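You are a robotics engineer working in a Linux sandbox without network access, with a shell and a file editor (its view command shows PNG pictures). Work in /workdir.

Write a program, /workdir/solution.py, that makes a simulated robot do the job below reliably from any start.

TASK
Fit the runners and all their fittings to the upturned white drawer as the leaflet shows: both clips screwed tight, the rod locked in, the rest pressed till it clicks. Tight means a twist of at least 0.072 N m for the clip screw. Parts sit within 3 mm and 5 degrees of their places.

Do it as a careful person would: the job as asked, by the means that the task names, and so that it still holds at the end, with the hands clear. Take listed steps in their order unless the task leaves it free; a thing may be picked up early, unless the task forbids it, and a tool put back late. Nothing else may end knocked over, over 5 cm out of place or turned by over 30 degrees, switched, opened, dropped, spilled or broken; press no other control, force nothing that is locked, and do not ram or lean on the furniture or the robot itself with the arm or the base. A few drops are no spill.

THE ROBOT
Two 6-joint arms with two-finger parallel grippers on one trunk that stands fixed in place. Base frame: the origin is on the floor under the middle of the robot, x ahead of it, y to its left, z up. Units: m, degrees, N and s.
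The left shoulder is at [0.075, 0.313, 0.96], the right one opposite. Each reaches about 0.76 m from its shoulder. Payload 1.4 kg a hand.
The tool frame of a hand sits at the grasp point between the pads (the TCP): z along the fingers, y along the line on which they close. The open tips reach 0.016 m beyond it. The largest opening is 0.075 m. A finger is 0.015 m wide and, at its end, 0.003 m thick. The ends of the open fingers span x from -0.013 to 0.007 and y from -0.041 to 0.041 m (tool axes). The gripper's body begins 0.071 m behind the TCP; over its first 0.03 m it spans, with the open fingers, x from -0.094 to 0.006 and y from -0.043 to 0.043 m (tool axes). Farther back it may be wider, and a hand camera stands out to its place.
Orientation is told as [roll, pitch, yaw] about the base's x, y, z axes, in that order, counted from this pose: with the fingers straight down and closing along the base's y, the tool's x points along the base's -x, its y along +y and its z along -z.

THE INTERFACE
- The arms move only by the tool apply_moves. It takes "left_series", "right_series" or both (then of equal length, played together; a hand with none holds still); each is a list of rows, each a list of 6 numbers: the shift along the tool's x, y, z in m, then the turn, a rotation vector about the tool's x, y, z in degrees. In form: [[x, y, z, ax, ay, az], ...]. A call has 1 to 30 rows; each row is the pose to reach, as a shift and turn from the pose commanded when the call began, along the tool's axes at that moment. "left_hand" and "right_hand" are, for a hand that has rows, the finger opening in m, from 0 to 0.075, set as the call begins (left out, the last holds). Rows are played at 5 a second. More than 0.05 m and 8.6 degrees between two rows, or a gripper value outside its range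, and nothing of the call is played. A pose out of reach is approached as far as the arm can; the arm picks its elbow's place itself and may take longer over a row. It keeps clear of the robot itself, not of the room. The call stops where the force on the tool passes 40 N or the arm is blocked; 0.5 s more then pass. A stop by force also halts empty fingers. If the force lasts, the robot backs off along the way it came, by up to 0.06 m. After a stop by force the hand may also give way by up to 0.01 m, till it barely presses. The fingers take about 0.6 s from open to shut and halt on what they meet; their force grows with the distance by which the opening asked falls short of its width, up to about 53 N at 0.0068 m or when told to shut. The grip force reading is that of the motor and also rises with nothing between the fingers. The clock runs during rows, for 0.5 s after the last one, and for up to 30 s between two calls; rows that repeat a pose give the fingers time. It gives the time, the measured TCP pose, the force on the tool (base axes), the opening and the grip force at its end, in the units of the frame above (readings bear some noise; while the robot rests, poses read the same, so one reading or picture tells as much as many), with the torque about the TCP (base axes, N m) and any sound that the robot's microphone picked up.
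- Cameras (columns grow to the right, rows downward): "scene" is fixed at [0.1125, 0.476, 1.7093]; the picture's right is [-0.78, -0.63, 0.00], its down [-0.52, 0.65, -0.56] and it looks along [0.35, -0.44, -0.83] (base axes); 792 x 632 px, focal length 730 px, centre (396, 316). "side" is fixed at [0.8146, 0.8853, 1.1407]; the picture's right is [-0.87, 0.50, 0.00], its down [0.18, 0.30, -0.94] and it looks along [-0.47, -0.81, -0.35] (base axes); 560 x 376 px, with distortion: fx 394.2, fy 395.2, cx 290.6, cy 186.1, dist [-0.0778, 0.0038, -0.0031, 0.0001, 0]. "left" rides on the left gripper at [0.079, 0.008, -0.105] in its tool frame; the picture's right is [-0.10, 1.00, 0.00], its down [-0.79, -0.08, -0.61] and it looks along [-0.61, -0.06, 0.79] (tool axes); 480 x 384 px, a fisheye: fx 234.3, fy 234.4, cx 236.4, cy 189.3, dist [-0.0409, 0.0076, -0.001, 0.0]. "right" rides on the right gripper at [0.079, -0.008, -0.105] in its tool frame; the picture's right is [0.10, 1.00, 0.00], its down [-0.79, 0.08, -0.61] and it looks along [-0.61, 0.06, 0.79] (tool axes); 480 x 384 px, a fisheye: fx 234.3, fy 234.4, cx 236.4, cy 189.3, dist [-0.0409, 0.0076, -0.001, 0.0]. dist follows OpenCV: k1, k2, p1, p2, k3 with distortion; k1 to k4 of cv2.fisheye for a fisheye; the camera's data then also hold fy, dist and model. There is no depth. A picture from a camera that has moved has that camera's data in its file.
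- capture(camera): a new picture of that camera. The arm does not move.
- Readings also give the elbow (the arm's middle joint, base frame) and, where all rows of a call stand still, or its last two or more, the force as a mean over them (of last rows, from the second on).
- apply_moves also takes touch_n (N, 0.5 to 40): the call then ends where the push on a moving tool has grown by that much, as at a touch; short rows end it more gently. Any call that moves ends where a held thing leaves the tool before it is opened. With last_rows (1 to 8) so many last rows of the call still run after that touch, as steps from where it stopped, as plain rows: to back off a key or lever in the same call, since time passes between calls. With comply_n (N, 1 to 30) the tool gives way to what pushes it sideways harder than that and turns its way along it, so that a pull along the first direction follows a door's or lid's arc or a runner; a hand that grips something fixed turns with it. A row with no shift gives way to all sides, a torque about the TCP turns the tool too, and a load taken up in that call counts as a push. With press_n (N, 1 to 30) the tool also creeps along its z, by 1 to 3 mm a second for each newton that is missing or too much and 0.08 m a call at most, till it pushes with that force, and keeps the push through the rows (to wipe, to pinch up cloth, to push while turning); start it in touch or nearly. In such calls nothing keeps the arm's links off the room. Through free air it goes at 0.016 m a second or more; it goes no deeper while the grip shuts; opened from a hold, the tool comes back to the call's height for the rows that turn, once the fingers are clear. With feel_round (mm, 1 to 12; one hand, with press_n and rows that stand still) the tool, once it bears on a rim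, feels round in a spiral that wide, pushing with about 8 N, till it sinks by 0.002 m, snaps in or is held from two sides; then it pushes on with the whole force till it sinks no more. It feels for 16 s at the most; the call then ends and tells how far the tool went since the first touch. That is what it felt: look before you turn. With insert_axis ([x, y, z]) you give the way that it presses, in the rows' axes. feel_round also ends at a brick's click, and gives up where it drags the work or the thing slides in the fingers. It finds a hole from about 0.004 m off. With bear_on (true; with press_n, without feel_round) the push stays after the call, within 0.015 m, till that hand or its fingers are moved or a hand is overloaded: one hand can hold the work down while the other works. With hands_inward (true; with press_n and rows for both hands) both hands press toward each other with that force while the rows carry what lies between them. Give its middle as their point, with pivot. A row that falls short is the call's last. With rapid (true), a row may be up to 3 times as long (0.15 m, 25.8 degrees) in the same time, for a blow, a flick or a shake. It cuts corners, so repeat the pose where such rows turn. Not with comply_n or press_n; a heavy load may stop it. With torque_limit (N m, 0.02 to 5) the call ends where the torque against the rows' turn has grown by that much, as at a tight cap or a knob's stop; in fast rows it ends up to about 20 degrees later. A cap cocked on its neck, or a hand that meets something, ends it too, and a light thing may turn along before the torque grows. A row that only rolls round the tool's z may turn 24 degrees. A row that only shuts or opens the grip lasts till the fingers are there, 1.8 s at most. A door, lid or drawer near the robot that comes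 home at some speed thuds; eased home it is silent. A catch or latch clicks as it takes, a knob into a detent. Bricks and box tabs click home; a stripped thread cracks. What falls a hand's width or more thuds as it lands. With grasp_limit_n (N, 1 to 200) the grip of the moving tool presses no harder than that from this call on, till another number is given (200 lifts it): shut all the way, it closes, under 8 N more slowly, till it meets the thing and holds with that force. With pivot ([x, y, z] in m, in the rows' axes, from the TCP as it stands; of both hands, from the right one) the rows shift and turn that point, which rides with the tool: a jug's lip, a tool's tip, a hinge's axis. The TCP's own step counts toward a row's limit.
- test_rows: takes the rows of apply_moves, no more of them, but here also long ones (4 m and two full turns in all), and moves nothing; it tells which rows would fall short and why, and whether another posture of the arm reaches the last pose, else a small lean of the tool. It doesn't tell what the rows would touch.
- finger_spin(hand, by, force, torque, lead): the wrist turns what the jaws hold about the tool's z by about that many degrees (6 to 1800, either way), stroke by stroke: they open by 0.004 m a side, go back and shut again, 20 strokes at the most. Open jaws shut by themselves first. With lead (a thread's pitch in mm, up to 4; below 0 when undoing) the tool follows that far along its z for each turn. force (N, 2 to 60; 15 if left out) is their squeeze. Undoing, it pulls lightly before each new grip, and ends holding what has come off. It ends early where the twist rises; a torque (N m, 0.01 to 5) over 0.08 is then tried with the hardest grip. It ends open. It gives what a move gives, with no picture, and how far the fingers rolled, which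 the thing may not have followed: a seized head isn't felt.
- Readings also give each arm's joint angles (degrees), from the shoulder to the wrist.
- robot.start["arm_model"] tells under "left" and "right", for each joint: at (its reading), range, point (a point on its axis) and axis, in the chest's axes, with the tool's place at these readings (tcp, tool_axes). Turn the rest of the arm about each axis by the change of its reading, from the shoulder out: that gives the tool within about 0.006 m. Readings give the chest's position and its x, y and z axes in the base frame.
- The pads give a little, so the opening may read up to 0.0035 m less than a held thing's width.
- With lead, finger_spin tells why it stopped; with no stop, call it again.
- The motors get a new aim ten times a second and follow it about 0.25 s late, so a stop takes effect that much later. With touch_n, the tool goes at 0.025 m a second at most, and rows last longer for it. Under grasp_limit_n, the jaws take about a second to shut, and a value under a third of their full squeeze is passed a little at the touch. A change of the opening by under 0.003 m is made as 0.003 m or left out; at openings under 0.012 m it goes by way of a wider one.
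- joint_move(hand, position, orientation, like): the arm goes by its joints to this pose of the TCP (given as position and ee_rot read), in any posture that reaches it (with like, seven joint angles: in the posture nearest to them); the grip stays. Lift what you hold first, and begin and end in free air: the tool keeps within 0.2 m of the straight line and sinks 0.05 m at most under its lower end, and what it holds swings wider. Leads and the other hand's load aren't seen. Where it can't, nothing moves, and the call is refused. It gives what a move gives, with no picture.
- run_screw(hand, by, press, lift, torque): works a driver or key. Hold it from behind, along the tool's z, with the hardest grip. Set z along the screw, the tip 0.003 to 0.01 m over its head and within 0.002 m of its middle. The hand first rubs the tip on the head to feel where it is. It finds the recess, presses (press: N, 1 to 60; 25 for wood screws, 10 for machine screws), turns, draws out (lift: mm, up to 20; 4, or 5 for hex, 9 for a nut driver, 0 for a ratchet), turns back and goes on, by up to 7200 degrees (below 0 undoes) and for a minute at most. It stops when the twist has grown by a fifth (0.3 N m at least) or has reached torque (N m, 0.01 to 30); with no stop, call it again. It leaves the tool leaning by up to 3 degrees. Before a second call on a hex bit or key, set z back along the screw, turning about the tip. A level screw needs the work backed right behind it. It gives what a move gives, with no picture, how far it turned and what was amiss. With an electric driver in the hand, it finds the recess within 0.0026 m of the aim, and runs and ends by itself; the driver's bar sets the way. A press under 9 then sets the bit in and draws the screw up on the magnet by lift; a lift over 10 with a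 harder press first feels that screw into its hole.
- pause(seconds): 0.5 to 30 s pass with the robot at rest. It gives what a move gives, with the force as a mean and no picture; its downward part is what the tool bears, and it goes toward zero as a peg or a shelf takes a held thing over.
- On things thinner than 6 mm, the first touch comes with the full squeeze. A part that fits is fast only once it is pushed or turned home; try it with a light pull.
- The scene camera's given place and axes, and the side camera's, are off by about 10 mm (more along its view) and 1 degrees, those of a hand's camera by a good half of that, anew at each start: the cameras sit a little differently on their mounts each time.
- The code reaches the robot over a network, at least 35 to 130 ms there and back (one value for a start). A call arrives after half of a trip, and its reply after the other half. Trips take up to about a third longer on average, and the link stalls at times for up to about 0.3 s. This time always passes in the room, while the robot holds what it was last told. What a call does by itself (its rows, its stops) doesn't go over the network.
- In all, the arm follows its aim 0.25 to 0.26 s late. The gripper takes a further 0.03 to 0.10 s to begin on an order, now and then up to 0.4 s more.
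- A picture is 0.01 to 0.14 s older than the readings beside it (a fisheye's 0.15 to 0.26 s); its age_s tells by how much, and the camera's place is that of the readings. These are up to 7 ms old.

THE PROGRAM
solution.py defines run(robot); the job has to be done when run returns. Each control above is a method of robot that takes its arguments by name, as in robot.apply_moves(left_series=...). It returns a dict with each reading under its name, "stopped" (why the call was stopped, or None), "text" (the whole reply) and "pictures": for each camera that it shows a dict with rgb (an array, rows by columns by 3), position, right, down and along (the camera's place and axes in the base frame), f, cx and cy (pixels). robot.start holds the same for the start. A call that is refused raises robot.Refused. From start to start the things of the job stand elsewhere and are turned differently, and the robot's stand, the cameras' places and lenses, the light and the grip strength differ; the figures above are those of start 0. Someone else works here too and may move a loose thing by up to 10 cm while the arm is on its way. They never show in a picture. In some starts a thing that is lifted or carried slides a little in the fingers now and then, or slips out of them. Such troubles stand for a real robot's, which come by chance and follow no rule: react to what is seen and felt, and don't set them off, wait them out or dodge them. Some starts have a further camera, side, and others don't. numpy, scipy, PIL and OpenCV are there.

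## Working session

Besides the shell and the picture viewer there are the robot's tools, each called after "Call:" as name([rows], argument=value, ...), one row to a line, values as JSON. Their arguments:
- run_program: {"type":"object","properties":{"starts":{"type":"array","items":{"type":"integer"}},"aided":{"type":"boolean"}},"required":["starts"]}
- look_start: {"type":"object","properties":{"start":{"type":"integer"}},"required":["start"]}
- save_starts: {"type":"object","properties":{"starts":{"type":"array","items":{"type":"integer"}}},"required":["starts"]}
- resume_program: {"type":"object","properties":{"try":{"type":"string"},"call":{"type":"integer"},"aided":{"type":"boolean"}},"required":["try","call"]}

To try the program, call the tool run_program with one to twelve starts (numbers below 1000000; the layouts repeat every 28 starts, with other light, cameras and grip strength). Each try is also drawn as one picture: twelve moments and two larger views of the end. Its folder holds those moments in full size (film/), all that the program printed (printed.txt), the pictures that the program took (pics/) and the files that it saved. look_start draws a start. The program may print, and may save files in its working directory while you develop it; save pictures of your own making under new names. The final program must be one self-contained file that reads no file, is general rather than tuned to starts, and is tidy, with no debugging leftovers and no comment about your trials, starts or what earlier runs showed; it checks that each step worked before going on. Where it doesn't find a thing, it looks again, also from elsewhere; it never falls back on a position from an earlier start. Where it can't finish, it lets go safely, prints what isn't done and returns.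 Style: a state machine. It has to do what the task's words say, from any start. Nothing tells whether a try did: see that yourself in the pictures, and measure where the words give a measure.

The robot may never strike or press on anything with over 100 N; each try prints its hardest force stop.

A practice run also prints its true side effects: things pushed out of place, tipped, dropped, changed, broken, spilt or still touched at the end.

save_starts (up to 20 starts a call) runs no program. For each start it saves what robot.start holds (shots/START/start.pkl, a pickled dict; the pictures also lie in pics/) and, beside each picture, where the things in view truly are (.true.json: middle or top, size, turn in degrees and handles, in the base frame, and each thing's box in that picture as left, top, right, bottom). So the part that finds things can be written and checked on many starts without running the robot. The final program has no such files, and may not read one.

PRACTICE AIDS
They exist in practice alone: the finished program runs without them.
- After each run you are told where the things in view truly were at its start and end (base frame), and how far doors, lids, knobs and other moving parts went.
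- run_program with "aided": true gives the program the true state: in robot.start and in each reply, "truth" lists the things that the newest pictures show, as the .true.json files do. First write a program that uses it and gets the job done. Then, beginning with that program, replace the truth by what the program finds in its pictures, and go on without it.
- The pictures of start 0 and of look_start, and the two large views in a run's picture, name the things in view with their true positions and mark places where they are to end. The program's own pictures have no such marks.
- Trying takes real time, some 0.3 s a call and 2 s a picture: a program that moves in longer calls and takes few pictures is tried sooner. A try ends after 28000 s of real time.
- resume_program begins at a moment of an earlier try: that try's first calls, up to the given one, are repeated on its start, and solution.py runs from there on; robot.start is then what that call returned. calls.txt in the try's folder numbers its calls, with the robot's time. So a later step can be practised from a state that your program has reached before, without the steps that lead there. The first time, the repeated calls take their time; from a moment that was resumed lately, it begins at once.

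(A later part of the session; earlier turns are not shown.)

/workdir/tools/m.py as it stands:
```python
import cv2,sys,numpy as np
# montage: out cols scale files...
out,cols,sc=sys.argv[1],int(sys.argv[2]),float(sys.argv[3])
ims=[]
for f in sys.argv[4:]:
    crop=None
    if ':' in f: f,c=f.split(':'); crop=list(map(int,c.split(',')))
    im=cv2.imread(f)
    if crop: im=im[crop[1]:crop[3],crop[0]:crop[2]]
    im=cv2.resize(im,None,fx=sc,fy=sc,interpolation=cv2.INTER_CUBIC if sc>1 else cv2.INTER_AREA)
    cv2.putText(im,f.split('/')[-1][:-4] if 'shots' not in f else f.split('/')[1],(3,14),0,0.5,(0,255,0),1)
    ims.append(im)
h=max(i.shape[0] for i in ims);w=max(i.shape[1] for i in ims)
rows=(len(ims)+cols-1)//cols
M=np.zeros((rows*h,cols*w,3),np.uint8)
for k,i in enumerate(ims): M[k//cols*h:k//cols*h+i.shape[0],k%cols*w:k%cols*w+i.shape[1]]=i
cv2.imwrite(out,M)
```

```bash
cd /workdir && ls && wc -l src/*.py 2>/dev/null; cat build.sh
```

```text
__pycache__
bak
build.sh
fake
pics
runs
shots
solution.py
src
start0
tools
v
   219 src/a_base.py
   143 src/b_shapes.py
   254 src/c_vision.py
   157 src/d_models.py
   277 src/e_arm.py
   184 src/f_scene.py
   210 src/g_space.py
   452 src/h_grasp.py
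   238 src/i_find.py
   801 src/j_job.py
     2 src/x_all.py
    29 src/x_dev.py
    22 src/x_drag.py
    15 src/x_e1.py
    42 src/x_fric.py
    19 src/x_fric2.py
    68 src/x_ins.py
     4 src/x_mode.py
    16 src/x_park.py
    12 src/x_probe.py
    67 src/x_run.py
    31 src/x_simple.py
    27 src/x_survey.py
    12 src/x_survey2.py
    18 src/x_survey3.py
  3319 total
#!/bin/sh
# usage: build.sh module...   (core modules are always included)
cd /workdir/src && cat a_base.py b_shapes.py c_vision.py d_models.py e_arm.py f_scene.py g_space.py $(for m in "$@"; do echo $m.py; done) > ../solution.py && python -m py_compile ../solution.py
```

```bash
cd /workdir && sed -n 1,420p src/j_job.py
```

```text
# ---------------------------------------------------------------- the job

STEPS = (('clip',), ('screw',), ('lever', 'wheel'), ('runner',), ('damper', 'buffer'), ('bearing',), ('rod',), ('lock',))
SURVEY = ((-0.15, 0.38), (0.06, 0.44), (0.19, 0.33), (0.195, 0.13), (-0.185, 0.19))
WIDER_SURVEY = ((-0.06, 0.06), (0.06, 0.08), (-0.02, 0.2), (-0.08, 0.52), (0.13, 0.52), (0.24, 0.22), (0.22, 0.0), (-0.17, 0.03))
ENTRIES = {'clip': vec(5, 0, 0) * MM, 'runner': vec(4, -4, 0) * MM}
PUSHES = {'clip': (10,), 'runner': (16, 22, 26, 30, 34), 'rod': (6,), 'screw': ()}
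MOST_TRIES, MOST_DABS, MOST_HOOKS, MOST_DRAGS = 20, 14, 8, 10
OTHER = {'left': 'right', 'right': 'left'}
TIGHT, ROLL_SPRING, ROUND_HEAD, OFF_HEAD = 0.072, 7.5, 0.0175, 0.013


class Trouble(Exception):
    """A move didn't go as planned."""


def must(done):
    if not done:
        raise Trouble


def raised(T, height, way=EZ):
    return shifted(T, height * way)


class Holes:
    """Where the holes may truly be, from where they are thought to be; they are less sure along the line of sight."""

    PLACES = np.array([[x, y, 0] for x in range(-20, 21) for y in range(-20, 21)]) * 0.25 * MM

    def __init__(self, along, spread):
        miss = np.hypot(self.PLACES @ along / 0.001, self.PLACES @ np.cross(EZ, along) / 0.00065) / spread
        self.belief = np.exp(-0.5 * miss ** 2) + 0.12 * np.exp(-0.5 * (miss / 2.2) ** 2)

    def rule_out(self, place):
        self.belief *= 1 - 0.85 * np.exp(-0.5 * ((self.PLACES - place)[:, :2] ** 2).sum(1) / 0.0006 ** 2)

    def likeliest(self):
        return self.PLACES[cv2.GaussianBlur(self.belief.reshape(41, 41), (0, 0), 2.5).argmax()]


class Job:
    """The state machine. Each state is a method that returns the next one, or None when there is no more to do."""

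    def __init__(self, robot, scene, board):
        self.robot, self.scene = robot, scene
        self.arms = {hand: Arm(robot, hand, board) for hand in SIGN}
        self.arm = self.arms['left']
        self.order = [p for i, kinds in enumerate(STEPS) for hand in ('left', 'right', 'right', 'left')[2 * (i % 2):][:2]
                      for kind in kinds for p in scene.parts if (p.kind.name, p.hand) == (kind, hand)]
        self.unsurveyed = ['right', 'left']
        self.part = self.grip = self.held = self.target = self.shift = self.stroke = self.after = None
        self.drags, self.dragged, self.parking, self.restoring = 0, 0.0, False, False
        self.width, self.seen, self.rounds, self.sure, self.pressed_before = 0.0, 0.0, 0, False, False
        for hand, arm in self.arms.items():
            arm.find_mount(robot.start['pictures'][hand])

    # ------------------------------------------------------------ moving and looking

    def space(self, without=None):
        return Space(self.scene, without)

    def load(self):
        return None if self.held is None else self.part.body(self.held)

    def use(self, hand):
        if self.arm.hand != hand:
            self.go(self.arm.rest, WIDEST)
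            self.arm = self.arms[hand]

    def go(self, goal, opening=None, space=None):
        arm, load = self.arm, self.load()
        arm.opening = arm.opening if opening is None else max(opening, arm.opening)
        points = None if load is None else apply(load.T, load.shape.points[::3])
        stops, fault = route(arm, space or self.space(), goal, points)
        note('go', len(stops), fault)
        if not arm.glide(stops, opening):
            arm.shunned.append(goal)
            raise Trouble
        if arm.adrift:
            must(arm.anchor(arm.calibration.true(goal)))

    def way_up(self, T):
        return approach(T) if self.held is None else EZ

    def hover(self, T, opening=None, lowest=0.012):
        """Goes to a free place above the tool pose T; gives the heights that lead down from there."""
        arm, load, way, space = self.arm, self.load(), self.way_up(T), self.space()
        heights = lowest + np.arange(6) * 0.007
        p = T[:3, 3] + np.outer(heights, way)
        R = np.repeat(T[None, :3, :3], len(p), 0)
        q, room = arm.calibration.joints_many(R, p)
        levels = space.clearance(arm.hand, R, p, q, arm.width if opening is None else opening, TRAVEL + 1)
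        if load is not None:
            levels = np.minimum(levels, space.levels(apply(load.T, load.shape.points[::3]) @ R[0].T + p[:, None], 0, TRAVEL + 1))
        height = heights[np.argmax(levels - 0.01 * np.arange(len(p)) + 9 * np.minimum(room - 0.3, 0))]
        self.go(arm.joints_for(raised(T, height, way)), opening, space)
        return np.r_[height, np.linspace(height, 0, 2 + int(height / 0.007))[:-1]]

    def look(self):
        part = self.part if self.part is not None and self.part.state != 'slot' else None
        expected = self.arm.pose()
        view = look(self.arm, self.scene, part, self.load())
        note_view(self, view, expected)
        return view

    def look_at(self, point, distance, others=()):
        q = viewpoint(self.arm, self.space(), point, distance, [v.T[:3, 3] for v in others])
        if q is None:
            return []
        self.go(q, WIDEST)
        return [self.look()]

    def rise(self, height, opening=None):
        """Draws the hand straight up, shaking it so that it doesn't drag."""
        arm, T, height = self.arm, self.arm.pose(), max(height, 0.028 * self.arm.adrift)
        poses = [raised(T, h, self.way_up(T)) for h in np.r_[0.002, 0.005, np.linspace(0.009, height, 1 + int(height / 0.009))]]
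        poses = [P for P, room in zip(poses, arm.calibration.joints_many(*stack(poses))[1]) if room > -1] or poses[:1]
        arm.play(arm.through(poses) + [arm.aim(arm.joints_for(poses[-1]))], opening)
        if arm.adrift:
            must(arm.anchor(poses[-1]))

    def reach(self, T, by=(), close=0.0012, **options):
        """Settles at T again and again until the fingertips are that close to it; gives the distance that is left."""
        arm = self.arm
        must(arm.settle(T, by, **options))
        first = arm.miss(T)
        arm.adapt(T, 0.15 * (norm(first) < 0.005))
        bias = arm.bias
        try:
            for turn_number in range(7):
                miss, slack = arm.miss(T), close * (1 + 0.1 * turn_number)
                if max(abs(miss[2]), norm(miss[:2])) < slack or turn_number > 2 and miss[2] > 0.006:
                    break
                arm.adapt(T, 0.25)
                must(arm.settle(T) if abs(miss[2]) > slack else arm.trim(T))
        finally:
            arm.bias = bias
        note('reach', turn_number, first * 1e3, arm.miss(T) * 1e3, np.degrees(arm.bias) * 10)
        return norm(arm.miss(T))

    def refit(self, view, T, prior):
        """The score and the pose with which the part in hand or at rest fits a view near the pose T."""
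        part, scene = self.part, self.scene
        body = part.body(T)
        fit = Fit([view], [body], scene.landmarks(part) + scene.surroundings(part), body.centre(), prior, None, (5, 3.5, 2.5, 1.5), 300)
        return fit.score * (fit.count > 8), fit.M @ T

    def shows(self, view, T):
        """The share of the part that shows its colour where it would at the pose T; about a half if the view can't tell."""
        body = self.part.body(T)
        drawn, shown = Patch(view, self.scene, self.part, body.centre(), body.shape.radius).cover(body)
        note('cover', drawn, shown)
        return 0.55 if drawn < 40 else shown / drawn

    def lose(self, place):
        self.part.state, self.part.hint, self.held, self.arm.burden = 'lost', place, None, 0.0
        return self.choose

    # ------------------------------------------------------------ finding the parts

    def survey(self):
        """Looks over one side of the board for parts that have left their slots."""
        hand, self.part = self.unsurveyed.pop(0), None
        parts = [p for p in self.scene.parts if p.hand == hand]
        self.arm = self.arms[hand]
        must(self.arm.glide([solve(hand, pose(DOWN, (0.28, 0.41 * SIGN[hand], 0.97)))]))
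        views = [self.look()] + self.tour(SURVEY)
        for part in parts:
            drawn, shown = self.in_slot(part, views)
            part.state = 'lost' if shown < 0.25 * drawn else 'slot'
        note('missing', [p.name for p in self.scene.parts if p.state == 'lost'])
        self.identify(views, parts)
        self.go(self.arm.rest, WIDEST)
        return self.choose

    def in_slot(self, part, views):
        """In how many pixels the part should show if it were in its slot, and in how many it does."""
        body = part.body(part.slot)
        return sum((Patch(v, self.scene, part, body.centre(), part.shape.radius).cover(body) for v in views), vec(0, 0))

    def tour(self, places):
        points = [vec(x, y * self.arm.side, 0) for x, y in places]
        space = self.space()
        return [v for point in points for v in self.look_at(point + (space.height(point) + 0.008) * EZ, 0.23)]

    def identify(self, views, parts):
        """Takes a closer look at whatever the views show that could be one of these parts, while any is lost."""
        spots = [(spot, k) for k, view in enumerate(views) for spot in spots_in(view, self.scene)]
        backing = [len({j for other, j in spots if other.family == spot.family and norm(other.place - spot.place) < 0.018})
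                   for spot, _ in spots]
        spots = list(zip([spot for spot, _ in spots], backing))
        for _ in range(3 + 2 * sum(p.state == 'lost' for p in parts)):
            ranked = [(spot.unlike(p) - 2.0 * min(n, 3), spot) for spot, n in spots for p in parts if p.state == 'lost']
            unlike, spot = min(ranked, key=lambda r: r[0], default=(math.inf, None))
            if unlike > 5:
                return
            found = self.inspect(spot.place, [p for p in parts if p.state == 'lost' and spot.unlike(p) < 14])
            note('spot', spot.place * 1e3, round(unlike, 1), found and found.name)
            points = spot.place[None] if found is None else apply(found.T, found.shape.points)
            spots = [(s, n) for s, n in spots if s.family != spot.family or np.linalg.norm(points - s.place, axis=1).min() > 0.012]

    def inspect(self, place, parts, views=()):
        """Looks at a place from several sides until it is clear which of the parts lies there, and how; gives that part."""
        views, best = list(views), None
        for count in range(2, 5):
            while len(views) < count:
                more = self.look_at(place, 0.15, views)
                if not more:
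                    break
                views += more
            if not views:
                return None
            space = self.space()
            sightings = sorted((Sighting(p, views, self.scene, space, place) for p in parts), key=lambda s: -s.score)
            if best is not None and sightings[0].score < best.score - 0.12:
                continue
            best = sightings[0]
            lead = min([best.lead] + [best.score - s.score for s in sightings[1:]])
            note('sighting', [(s.part.name, round(s.score, 2)) for s in sightings], round(lead, 2), best.T is not None and told_off(self, best.part, best.T))
            if best.score < 0.25 or best.score < 0.4 and count > 2 or best.score > 0.6 and lead > 0.05 or len(views) < count:
                break
            place = best.part.body(best.T).centre()
        if best.score < 0.45:
            return None
        best.part.T, best.part.state, best.part.hint = best.T, 'loose', None
        return best.part

    def find(self):
        """Looks for a lost part: where it was last, then all over its side, then on the other side.
        One that was let go in its seat and lies nowhere near is first felt for there."""
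        part, hint = self.part, self.part.hint
        part.tries, part.hint = part.tries + 1, None
        if hint is not None:
            self.use('left' if hint[1] + 0.1 * self.arm.side > 0 else 'right')
            views = []
            for distance in (0.2, 0.25):
                if part.state == 'lost':
                    views += self.look_at(hint, distance, views)
                    self.search(views, [part])
            if part.state == 'lost':
                self.inspect(hint, [part])
        if part.presumed is not None and (part.state == 'lost' or part.apart(part.T, part.presumed) < 0.005):
            part.T, part.state, part.presumed = part.presumed, 'set', None
        for hand, places in ((part.hand, SURVEY), (part.hand, WIDER_SURVEY), (OTHER[part.hand], SURVEY + WIDER_SURVEY)):
            if part.state == 'lost':
                self.use(hand)
                self.search(self.tour(places), [p for p in self.scene.parts if p.hand == part.hand])
        part.tries += 3 * (part.state == 'lost')
        return self.choose

    def search(self, views, parts):
        for part in parts:
            if part.state == 'lost' and not part.touched:
                drawn, shown = self.in_slot(part, views)
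                if drawn > 50 and shown > 0.55 * drawn:
                    part.T, part.state = part.slot, 'slot'
        self.identify(views, parts)

    # ------------------------------------------------------------ taking and carrying

    def choose(self):
        """Picks what to do next. A part that has just been lost is looked for first."""
        part, self.parking = next((p for p in self.order if p.state != 'home'), None), False
        if self.unsurveyed:
            return self.survey
        if part is None or part.tries > MOST_TRIES:
            return self.restore
        self.part = next((p for p in self.order if p.state == 'lost' and p.hint is not None), part)
        note_part(self)
        if self.part.state == 'lost':
            return self.find
        return self.tighten if part.state == 'set' and part.kind.name == 'screw' else self.take

    def best_take(self, part):
        """The best way to take the part, with the hand on its side or, if that does badly, with the other."""
        space = self.space(part)
        plan = Plan(self.arms[part.hand], part, space)
        take = plan.take(part.failed)
        if part.state == 'loose' and (take is None or take.strain > 3.5):
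            take = cheapest([take, Plan(self.arms[OTHER[part.hand]], part, space, plan).take(part.failed)])
        return take

    def take(self):
        part = self.part
        self.grip = self.best_take(part)
        note_take(self, self.grip)
        awkward = part.state == 'loose' and (self.grip is None or self.grip.strain + len(part.failed) > 4.2)
        remedy = self.remedy() if awkward else None
        part.tries += remedy is None
        return remedy or (self.grasp if self.grip else self.lose(part.body().centre()))

    def confirm(self, view):
        """The part's pose from a close view, or None if it isn't where it was; a pose that was found twice is trusted."""
        part = self.part
        if part.state == 'loose':
            prior = stiffness((0.0015, 0.0015, 0.0012), (1.5, 1.5, 4))
        else:
            prior = stiffness((0.01, 0.0004, 0.0004), 0.3) if part.kind.name == 'rod' else stiffness(0.0004, 0.7)
        score, T = self.refit(view, part.T, prior)
        shown = self.shows(view, T)
        note('hover', round(score, 2), round(shown, 2), off(T, part.T), told_off(self, part, T))
        if (score > 0.25 and shown > 0.4 or shown > 0.7) and part.apart(T, part.T) < 0.006:
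            return T
        if (part.state != 'loose' or part.glints) and shown > 0.4 or part.doubted is not None and part.apart(part.doubted, part.T) < 0.004:
            return part.T
        part.doubted = part.T
        return None

    def grasp(self):
        part, take = self.part, self.grip
        self.use(take.plan.arm.hand)
        arm, top = self.arm, apply(part.T, part.hull)[:, 2].max() - apply(take.tool, TIP * EZ)[2]
        heights = self.hover(take.tool, take.opening, min(max(top, 0.006), 0.022) + 0.007)
        T = self.confirm(self.look())
        if T is None:
            return self.lose(part.body().centre())
        M, part.T, part.doubted = T @ inv(part.T), T, None
        tool = M @ take.tool
        reached = self.reach(tool, [raised(tool, h, approach(tool)) for h in heights]) < 0.003
        if reached:
            must(arm.hold(4, 0.0, grasp_limit_n=200))
            note('shut', arm.width, take.width, arm.squeeze)
        if not reached or arm.width < 0.003:
            part.failed.append(take.tool)
            arm.adrift |= not reached
            must(arm.hold(3, take.opening))
            self.rise(heights[0])
            return self.choose if part.state != 'loose' and not reached else self.lose(part.body().centre())
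        fitting = -0.0042 < arm.width - take.width < 0.001
        fixed, self.pressed_before = part.state != 'loose' and fitting, part.state == 'set' and part.kind.name not in ('clip', 'rod')
        part.state, part.touched, part.presumed = 'held', True, None
        self.held, self.width = take.held, max(arm.width + MM, take.width * fitting)
        view = self.look()
        self.held, self.seen = self.squared(inv(view.tool) @ M @ take.lying, take.held), 0.0 if fixed else 1.0
        self.sure = (self.see_held(view, 1.0 + take.rough, True) or fixed or fitting and bool(part.failed)) and not take.rough
        part.failed += [] if self.sure or take.rough else [take.tool]
        arm.burden, arm.burden_at, arm.heard, self.rounds = part.kind.weight, apply(self.held, part.balance), [], 0
        if self.pressed_before:
            self.target = part.nearest(part.seat, view.tool @ self.held)
            return self.press
        self.rise(0.024 if part.kind.name in ('screw', 'rod') else 0.016)
        return self.carry

    @staticmethod
    def squared(held, planned):
        """The part's pose in the hand once the pads have turned and pushed it to lie flat between them."""
        axis, middle = planned[1, :3], apply(inv(planned), GRIP_POINT)
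        swing = np.cross(held[:3, :3] @ axis, EY)
        held = nudge(np.r_[0, 0, 0, unit(swing) * math.asin(min(norm(swing), 1))], apply(held, middle)) @ held
        return shifted(held, -apply(held, middle)[1] * EY)

    def see_held(self, view, doubt=1.0, resting=False):
        """Corrects the part's pose in the hand from a view; tells whether the view showed it convincingly."""
        part, tool = self.part, view.tool
        fixed, R, pivot = self.scene.landmarks(part) + self.scene.surroundings(part), tool[:3, :3], apply(tool, GRIP_POINT)
        body = part.body(tool @ self.held)
        prior = stiffness(vec(0.7 * doubt, 0.25, 0.7 * doubt) * MM, (0.6, 1.5 * doubt, 0.6), R)
        ray = unit(pivot - view.T[:3, 3])
        prior[:3, :3] += np.outer(EZ, EZ) / (0.35 * doubt * MM) ** 2 if resting else np.outer(ray, ray) / (0.12 * MM) ** 2
        best = Fit([view], [body], fixed, pivot, prior, None, (4, 2.5, 1.5), 300)
        first = best.score
        if best.score < min(0.75 * self.seen, 0.5) and (self.rounds or not part.glints):
            prior = stiffness((0.003, 0.0003, 0.003), (0.8, 20, 0.8), R)
            for swing in (0, -15, 15, -35, 35):
                turned_by = nudge(np.r_[0, 0, 0, R[:, 1] * math.radians(swing)], pivot)
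                for start in best_swings(view, [body.moved(turned_by)], fixed, 12, keep=1 + (swing == 0)):
                    shift = (apply(start, pivot) - pivot) @ R * vec(1, 0, 1) @ R.T
                    fit = Fit([view], [body], fixed, pivot, prior, shifted(turned_by, shift), (5, 3.5, 2.5, 1.5), 300)
                    if fit.score > max(best.score, first + 0.12, 0.42) and fit.count > 15:
                        best = fit
        note('held', round(first, 2), round(best.score, 2), best.count, off(inv(tool) @ best.M @ body.T, self.held), told_off(self, part, best.M @ body.T))
        if best.score > 0.25 and best.count > 8:
            self.held = inv(tool) @ best.M @ body.T
        self.seen = max(best.score, 0.35)
        return best.score > 0.33 and best.count > 8 or part.glints

    def holding(self):
        must(self.arm.width > 0.003)

    def carry(self):
        self.holding()
        home = self.sure and not self.parking and self.part.tries <= MOST_TRIES
        self.target, home = self.grip.plan.leave(self.held, self.width, home)
        note_leave(self, (self.target, home))
        return self.insert if home else self.lay

    def lay(self):
        """Lays the held part down, to take it anew."""
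        part, arm, space = self.part, self.arm, self.space()
        tool = self.target @ inv(self.held)
        heights = self.hover(tool)
        self.holding()
        self.see_held(self.look())
        corners = apply(tool @ self.held, part.hull)
        tips = skin_at(tool[None, :3, :3], tool[None, :3, 3], self.width + 0.007)[0]
        points = np.vstack([corners, tips])
        clear = points[:, 2] - space.height(points)
        tool = raised(tool, -clear.min())
        must(arm.land(tool, points[clear.argmin()], 0.5, [raised(tool, h) for h in heights]))
        self.release()
        place = part.body().centre()
        note('laid', place * 1e3, told(self, part, place))
        return self.choose if self.inspect(place, [part]) else self.lose(place)

    def release(self):
        part, arm, T, space = self.part, self.arm, self.arm.pose(), self.space()
        gaps = np.minimum(self.width + 2 * vec(6, 3.5, 1.7) * MM, WIDEST)
        levels = space.clearance(arm.hand, *stack([raised(T, MM)] * 3), np.tile(arm.q, (3, 1)), gaps, 2)
        part.T, part.state, self.held, arm.burden = T @ self.held, 'loose', None, 0.0
        must(arm.hold(2, gaps[np.argmax(levels + vec(0, 0.1, 0.2) * (levels == 0))]))
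        self.rise(0.028)

    # ------------------------------------------------------------ bringing a part into reach

    def remedy(self):
        """The state that makes a part before or behind the board easier to take, or None."""
        part, corners = self.part, apply(self.part.T, self.part.hull)
```

```bash
cd /workdir && sed -n 420,801p src/j_job.py
```

```text
        part, corners = self.part, apply(self.part.T, self.part.hull)
        x, y, _ = part.body().centre()
        hand, behind, beside = 'left' if y > 0 else 'right', corners[:, 0].min() - 0.175, np.abs(corners[:, 1]).min() > 0.435
        if corners[:, 2].min() > 0.012 or abs(x) < 0.172:
            return None
        if x < 0:
            return None if beside else self.sliding(hand, min(0.03, 0.045 - self.scene.displaced(hand)))
        state = self.pulling(hand) if behind < 0.045 and not beside else None
        if state is None and part.hooked < MOST_HOOKS and (beside or behind > 0.022):
            length = 0.06 if beside else np.clip(behind - 0.018, 0.02, 0.06)
            self.stroke = hook(self.arms[hand], part, self.space(part), self.space(), length)
            state = self.draw if self.stroke else None
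        if state is None and not beside and (self.grip is None or self.grip.strain + len(part.failed) > 6):
            return self.pulling(hand) or (self.pulling(OTHER[hand]) if abs(y) < 0.2 else None)
        return state

    def pulling(self, hand):
        return self.sliding(hand, -np.clip(0.13 + self.scene.displaced(hand), 0, 0.055))

    def sliding(self, hand, distance):
        """The state that slides this hand's end of the board away by the distance, or by as much as it can; or None."""
        space = self.space()
        for share in (1, 0.7, 0.45):
            if abs(share * distance) > 0.012 and self.drags < MOST_DRAGS and handle(self.arms[hand], space, share * distance) is not None:
                self.shift = hand, share * distance
                return self.clear
        return None

    def clear(self):
        """Before the board is drawn nearer, finds every part and lays aside those that it could push off the table."""
        hand, distance = self.shift
        for self.part in [p for p in self.order if distance < 0 and p.state in ('lost', 'loose') and p.tries <= MOST_TRIES]:
            if self.part.state == 'lost':
                note_part(self)
                return self.find
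            corners = apply(self.part.T, self.part.hull)
            pushed = apply(inv(self.scene.table.T) @ slide(hand, distance), self.part.body().centre())
            if corners[:, 2].min() < 0.012 and np.abs(corners[:, 1]).min() < 0.45 and pushed[0] < -0.15:
                note_part(self)
                self.parking = True
                return self.take
        return self.drag

    def drag(self):
        """Slides one end of the board along the table; the hand bears some of its weight meanwhile."""
        hand, distance = self.shift
        self.use(hand)
        arm, way = self.arm, np.sign(distance) * self.scene.table.T[:3, 0]
        self.part, self.grip, self.drags = None, None, self.drags + 1
        tool, width = handle(arm, self.space(), distance), HANDLES[hand][2]
        must(tool is not None)
        note('drag', hand, distance, att(tool), tool[:3, 3] * 1e3)
        heights = self.hover(tool, width + 0.012, 0.02)
        self.look()
        self.reach(tool, [raised(tool, h) for h in heights], 0.0018)
        must(arm.hold(4, 0.0, grasp_limit_n=200) and abs(arm.width - width) < 0.005)
        start, pull, self.dragged, self.after = arm.pose(), 5.0, 0.0, self.relocate

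        def bearing(force):
            T = slide(hand, min(self.dragged / distance, 1) * distance) @ start
            return arm.pushing(T, force, apply(T, GRIP_POINT))

        for _ in range(45):
            free = arm.play([bearing(DRAG_LIFT * EZ + pull * way)] * 2)
            gain = (apply(arm.pose(), GRIP_POINT) - apply(start, GRIP_POINT))[0] - self.dragged
            self.dragged, pull = self.dragged + gain, pull + (gain * way[0] < 0.003)
            note('pull', pull, self.dragged * 1e3, arm.force, arm.width)
            arrived = self.dragged > max(distance - 0.009, 0.009) if distance > 0 else self.dragged < distance + 0.002
            if arrived or not free or pull > 20 or gain * way[0] < -0.005 or arm.width < width - 0.006:
                break
        if free:
            distance = self.dragged or distance
            arm.play([bearing(share * (DRAG_LIFT * EZ + 0.6 * pull * way)) for share in (0.8, 0.5, 0.2, 0, 0)])
        must(arm.hold(3, width + 0.012))
        self.rise(0.035)
        return self.relocate

    def relocate(self):
        """Finds where the board has got to. What lay loose by it may have moved, and is looked for anew."""
        arm, M, self.after = self.arm, slide(self.arm.hand, self.dragged), None
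        for part in self.scene.parts:
            if part.state == 'loose' and apply(part.T, part.hull)[:, 2].min() < 0.011:
                part.state, part.hint, part.failed = 'lost', part.body().centre(), []
        self.scene.follow(M)
        for each in self.arms.values():
            each.calibration.follow(M, 0.01)
        guessed = arm.calibration.base
        self.tour(((0.0, 0.33), (0.0, 0.17), (0.08, 0.25)))
        M = guessed @ inv(arm.calibration.base)
        M = pose(turn(EZ, math.degrees(math.atan2(M[1, 0], M[0, 0]))), M[:3, 3] * vec(1, 1, 0))
        self.scene.follow(M)
        self.arms[OTHER[arm.hand]].calibration.follow(M, 0.0)
        note_board(self, M)
        return self.choose

    def draw(self):
        """Draws a part nearer along the table, with the shut fingertips."""
        part, middle, poses = self.part, self.part.body().centre(), self.stroke
        self.use('left' if middle[1] > 0 else 'right')
        part.hooked += 1
        note('hook', len(poses), att(poses[0]), (apply(poses[0], TIP * EZ) - middle) * 1e3)
        arm, start = self.arm, poses[0]
        heights = self.hover(start, 0.0, 0.02)
        self.look()
        self.reach(raised(start, heights[0], approach(start)), close=0.002)
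        self.lose(middle + 0.7 * (poses[-1] - start)[:3, 3])
        part.failed = []
        must(arm.play(arm.through([raised(start, h, approach(start)) for h in heights] + poses[:1] + poses + poses[-2:-4:-1])))
        note('hooked', arm.miss(poses[-3]) * 1e3, told(self, part, part.hint))
        self.rise(0.035)
        return self.choose

    def restore(self):
        """Slides the board back to where it stood."""
        self.drags, self.restoring = self.drags * self.restoring, True
        for hand in sorted(SIGN, key=lambda hand: -abs(self.scene.displaced(hand))):
            away = self.scene.displaced(hand)
            state = self.sliding(hand, np.clip(-away, -0.07, 0.07)) if abs(away) > 0.02 else None
            if state is not None:
                return state
        return None

    # ------------------------------------------------------------ fitting

    def at(self, height, aside=0.0):
        """The tool's pose for the held part this high over its seat."""
        return shifted(self.target, height * EZ + aside) @ inv(self.held)

    def offset(self):
        """Where the held part's pegs are, from where they are to be."""
        return apply(self.arm.pose() @ self.held, self.part.pegs) - apply(self.target, self.part.pegs)

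    def push(self, steps, aside=0.0, rest=1):
        """Pushes the held part straight down, shaking; each step is a height and a force."""
        arm, point = self.arm, apply(self.target, self.part.pegs) + aside
        path = [arm.pushing(self.at(height, aside), -force * EZ, point) for height, force in steps]
        return arm.play(arm.shaken(path, 1.15 * (-1.0) ** np.arange(len(path))) + path[-1:] * rest)

    def insert(self):
        """Dabs the pegs where their holes most likely are, until they sink in."""
        part, arm, depth = self.part, self.arm, self.part.kind.depth
        entry = ENTRIES.get(part.kind.name, 0 * EZ) * vec(1, part.side, 1)
        heights = self.hover(self.at(depth + 0.003, entry), lowest=0.006)
        self.holding()
        view = self.look()
        if not self.see_held(view) and self.rounds:
            self.sure = False
            return self.carry
        if len(heights) > 4:
            must(arm.settle(self.at(depth + 0.008, entry), [self.at(depth + 0.003 + h, entry) for h in heights[:-1]]))
            view, heights = self.look(), heights[-1:]
            self.see_held(view)
        holes = Holes(unit((apply(self.target, part.pegs) - view.T[:3, 3]) * vec(1, 1, 0) + 1e-6), 1 + 0.6 * self.rounds)
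        drift, point = np.zeros(3), apply(self.target, part.pegs)
        for dab in range(MOST_DABS):
            aside = holes.likeliest() - drift
            swing = nudge(np.r_[0, 0, 0, 0, 0, (0, 1, 0, -1)[dab % 4] * (dab > 5) * 0.0007 / part.shape.radius], point)
            way = [self.at(depth + 0.003 + h, aside + entry * min(h / 0.005, 1)) for h in heights]
            must(arm.land(swing @ self.at(depth, aside), point + aside, 2.5, way))
            if self.offset()[2] < depth - 0.0011 and norm(self.offset()[:2]) < 0.004:
                must(self.push([(self.offset()[2] - h * MM, f) for h, f in ((0.5, 3), (1, 4), (1.5, 4))], self.offset() * vec(1, 1, 0)))
            self.holding()
            offset = self.offset()
            note('dab', aside * 1e3, off(arm.pose() @ self.held, self.target), told(self, part, self.target[:3, 3]))
            if offset[2] < depth - 0.0026 and norm(offset[:2]) < 0.004:
                return self.press
            touching = abs(offset[2] - depth) < 0.0026
            if touching:
                heights, drift = (), drift + 0.35 * (np.clip(offset - aside, -0.004, 0.004) * vec(1, 1, 0) - drift)
                holes.rule_out(offset)
            if not touching or norm(offset[:2] - aside[:2]) > 0.005:
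                arm.adrift |= norm(offset - aside - depth * EZ) > 0.005
                heights, drift, touching = (0.009, 0.009, 0.006, 0.003), drift * (not arm.adrift), False
                self.rise(0.012)
            if dab % 4 == 1 or not touching:
                self.see_landed(touching)
        return self.withdraw

    def withdraw(self):
        """Lifts the held part off its seat for a new attempt; after two, the part is laid down and taken anew."""
        self.rise(0.02)
        self.rounds += 1
        self.sure, self.pressed_before = self.rounds < 2, False
        return self.carry

    def see_landed(self, touching):
        """Looks at the held part; the height at which it touches tells how far it is from the camera."""
        view = self.look()
        self.see_held(view)
        if touching:
            ray = unit(apply(view.tool, GRIP_POINT) - view.T[:3, 3])
            slide = np.clip(self.part.kind.depth - self.offset()[2], -0.002, 0.002) * ray * ray[2] / (ray[2] ** 2 + 0.15)
            self.held = inv(view.tool) @ shifted(view.tool @ self.held, 0.6 * slide)

    def press(self):
        """Pushes the part home in the grip until it clicks; it is let go only if it sits in its holes."""
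        part, arm, name, force = self.part, self.arm, self.part.kind.name, 3.0
        if name in ('screw', 'rod'):
            must(self.push([(h, 2) for h in np.linspace(self.offset()[2], part.kind.stands, 6)] + [(part.kind.stands, 3)] * 2))
        for goal in PUSHES.get(name, (17, 22, 27, 31)):
            if self.clicked():
                break
            height = np.clip(self.offset()[2], 0, part.kind.depth)
            done = self.push(zip(np.linspace(height, 0.5 * MM, 5), np.linspace(force, goal, 5)), rest=2)
            force = goal if done else 0.0
            note('push', goal, off(arm.pose() @ self.held, self.target), arm.force, arm.heard, told(self, part, self.target[:3, 3]))
            if not done:
                break
        if force > 3:
            self.push([(max(self.offset()[2], 0), f) for f in np.linspace(force, 4 if name == 'runner' else 1.5, 5)[1:]])
        self.holding()
        if not self.clicked():
            self.see_held(self.look())
            if norm(self.offset() - part.kind.stands * EZ) > 0.0045 or self.pressed_before and not self.is_fast():
                return self.withdraw
        return self.let_go

    def let_go(self):
        self.after = self.check
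        self.release()
        return self.check

    def is_fast(self):
        """Tries the held part with a light pull; one that stays counts as having clicked."""
        height = self.offset()[2]
        self.push([(height + 0.002, -force) for force in (1, 3, 4.5, 4.5)])
        fast = self.offset()[2] < height + 0.0035
        note('fast', fast, self.offset() * 1e3, self.arm.heard)
        if fast:
            self.push([(height, 0)] * 2)
            self.arm.heard.append('click')
        return fast

    def clicked(self):
        sounds = [s for s in self.arm.heard if s in ('snap', 'click', 'pop')]
        return bool(sounds) and sounds[-1] != 'pop'

    def check(self):
        """Looks whether the part that was let go sits in its place."""
        part, name, self.after = self.part, self.part.kind.name, None
        expected = raised(self.target, part.kind.stands)
        view = self.look()
        score, T = self.refit(view, expected, stiffness((0.0007, 0.0007, 0.0012), min(1.5, 0.06 / part.shape.radius)))
        note('check', round(score, 2), off(T, expected), self.arm.heard, told(self, part, self.target[:3, 3]))
        if self.clicked():
            part.T, part.state = self.target, 'home'
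        elif score < 0.25 and not part.glints or part.apart(T, expected) > 0.0035 + 0.012 * part.shape.radius:
            part.presumed = expected
            return self.lose(part.body(expected).centre())
        elif name in ('clip', 'rod'):
            part.T, part.state = self.target, 'home'
        else:
            part.T, part.state = raised(expected, MM * (name != 'screw')), 'set'
        return self.choose

    def strokes(self, space):
        """Tool poses at the screw's head, from the start to the end of the longest turn that the hand can make."""
        arm, best = self.arm, []
        for lean in (12, 6, 18, 0):
            R = np.array([turn(EZ, yaw) @ turn(EY, -lean) @ DOWN for yaw in range(220, -221, -10)])
            p = self.part.seat[:3, 3] + 0.0012 * EZ + math.sin(math.radians(lean)) * 0.003 * EZ - R @ vec(0.002 + lean / 12e3, 0, TIP)
            q, room = arm.calibration.joints_many(R, p)
            first, on, last = (space.clearance(arm.hand, R, p + MM * EZ, q, width, 3) for width in (ROUND_HEAD, 0.009, OFF_HEAD))
            runs = [range(a, b + 1) for a in np.flatnonzero(first > 2) for b in np.flatnonzero(last > 2) if 0 < b - a < 21]
            runs = [run for run in runs if room[run].min() > 3 and on[run].min() > 1]
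            run = max(runs, key=lambda run: len(run) + 0.1 * min(room[run].min(), 15), default=())
            if len(run) > len(best) + 1:
                best = [pose(R[i], p[i]) for i in run]
        return best

    def tighten(self):
        """Turns the screw in by its head, stroke by stroke, until it resists with well over the twist asked."""
        self.use(self.part.hand)
        part, arm = self.part, self.arm
        part.tries += 1
        poses = self.strokes(self.space(part))
        note('strokes', len(poses), poses and between(poses[0][:3, 2], -EZ))
        must(len(poses) > 3)
        misses, back = 0, []
        for _ in range(520 // len(poses)):
            squeeze = 200 if part.turned > 2400 else 42
            gripped = free = self.grip_head(poses[0], squeeze, back)
            if gripped:
                path = arm.led([arm.joints_for(T) for T in poses[::-2][::-1]])
                free = arm.play(path + path[-1:], rapid=True, torque_limit=0.1 if part.turned > 1900 else 0.17)
                part.turned += (10 * len(poses) - 15) * free
            note('stroke', part.turned, free, arm.width, arm.squeeze, arm.miss(poses[-1]) * 1e3, told(self, part, part.seat[:3, 3]))
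            misses = 0 if gripped else misses + 1
            if free and part.turned < 2600:
                over = [arm.joints_for(raised(T, 0.016)) for T in poses[::-2] + poses[:1]]
                must(arm.play([solve(arm.hand, arm.command)] * 2 + arm.led(over[:1]) * 2, OFF_HEAD))
                back = arm.led(over)
                continue
            self.leave_head()
            if misses > 2:
                part.presumed = part.T
                return self.lose(part.seat[:3, 3])
            if gripped and self.twist(poses[len(poses) // 3], squeeze) > 1.25 * TIGHT:
                part.T, part.state = part.seat, 'home'
                return self.choose
            part.turned, back = part.turned + 60, []
        return self.choose

    def grip_head(self, T, squeeze, back=()):
        """Comes down on the screw's head and grips it; back is the rows that lead there from the last stroke."""
        arm = self.arm
        if not back:
            self.go(arm.joints_for(raised(T, 0.02)), ROUND_HEAD)
            self.look()
        if self.reach(T, [raised(T, h) for h in (0.014, 0.009, 0.005)], 0.0018, opening=ROUND_HEAD, first=back, rapid=True) > 0.0035:
            arm.adrift = True
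            return False
        must(arm.hold(3, 0.0, grasp_limit_n=squeeze))
        return 0.006 < arm.width < 0.0105

    def leave_head(self):
        must(self.arm.hold(2, self.arm.opening or self.arm.width + 0.005))
        self.rise(0.02)

    def twist(self, T, squeeze):
        """The twist with which the screw resists, told by the torque and by how much farther the wrist trails in the grip."""
        arm, head = self.arm, self.part.seat[:3, 3]

        def trail(start, degrees):
            poses = [nudge(np.r_[0, 0, 0, 0, 0, -math.radians(degrees + a)], head) @ start for a in (2, 4, 6, 6)]
            must(arm.play([arm.aim(arm.joints_for(P)) for P in poses]))
            return ROLL_SPRING * (solve(arm.hand, arm.command)[5] - arm.q[5]), arm.reply[arm.hand + '_moment'][2]

        self.go(arm.joints_for(raised(T, 0.02)))
        empty = [trail(raised(T, 0.02), a) for a in (0, 6)]
        gripping = [trail(T, a) for a in (0, 6, 12)] if self.grip_head(T, squeeze) else empty
        note('twist', np.array(empty).T * 100, np.array(gripping).T * 100, told(self, self.part, head))
        self.leave_head()
        return np.mean(gripping) - np.mean(empty)

    # ------------------------------------------------------------ ending

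    def recover(self):
        """Gets clear after a move was stopped, and goes on with the part if it is still in the hand."""
        part, arm = self.part, self.arm
        place = apply(arm.pose(), GRIP_POINT)
        arm.hold(3)
        if part is not None:
            part.tries += 1
        if self.held is not None and arm.width > 0.003:
            if self.clicked():
                return self.let_go
            self.rise(0.025)
            return self.carry
        if self.held is not None:
            self.lose(place * vec(1, 1, 0) + (self.space().height(place) + 0.006) * EZ)
        elif self.grip is not None and part is self.grip.plan.part:
            part.failed.append(self.grip.tool)
        if arm.width > 0.003:
            arm.hold(2, min(arm.width + 0.008, WIDEST))
        self.rise(0.03)
        return self.after or self.choose

    def finish(self):
        """Lays down what the hand still holds and takes the hand away."""
        if self.held is not None:
            self.sure = False
            self.carry()()
        self.go(self.arm.rest, WIDEST)


def run(robot):
    scene = Scene()
    board = find_board(robot.start['pictures'], scene)
    if board is None:
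        print('Nothing is done: the board with the drawer was not found.')
        return
    job = Job(robot, scene, board)
    state, troubles = job.choose, 0
    while state is not None and troubles < 40:
        try:
            state = state()
        except (Trouble, robot.Refused):
            state, troubles = job.recover, troubles + 1
    job.finish()
    left = [part.name for part in job.order if part.state != 'home']
    print('Not fitted: ' + ', '.join(left) if left else 'All parts are fitted.')
```

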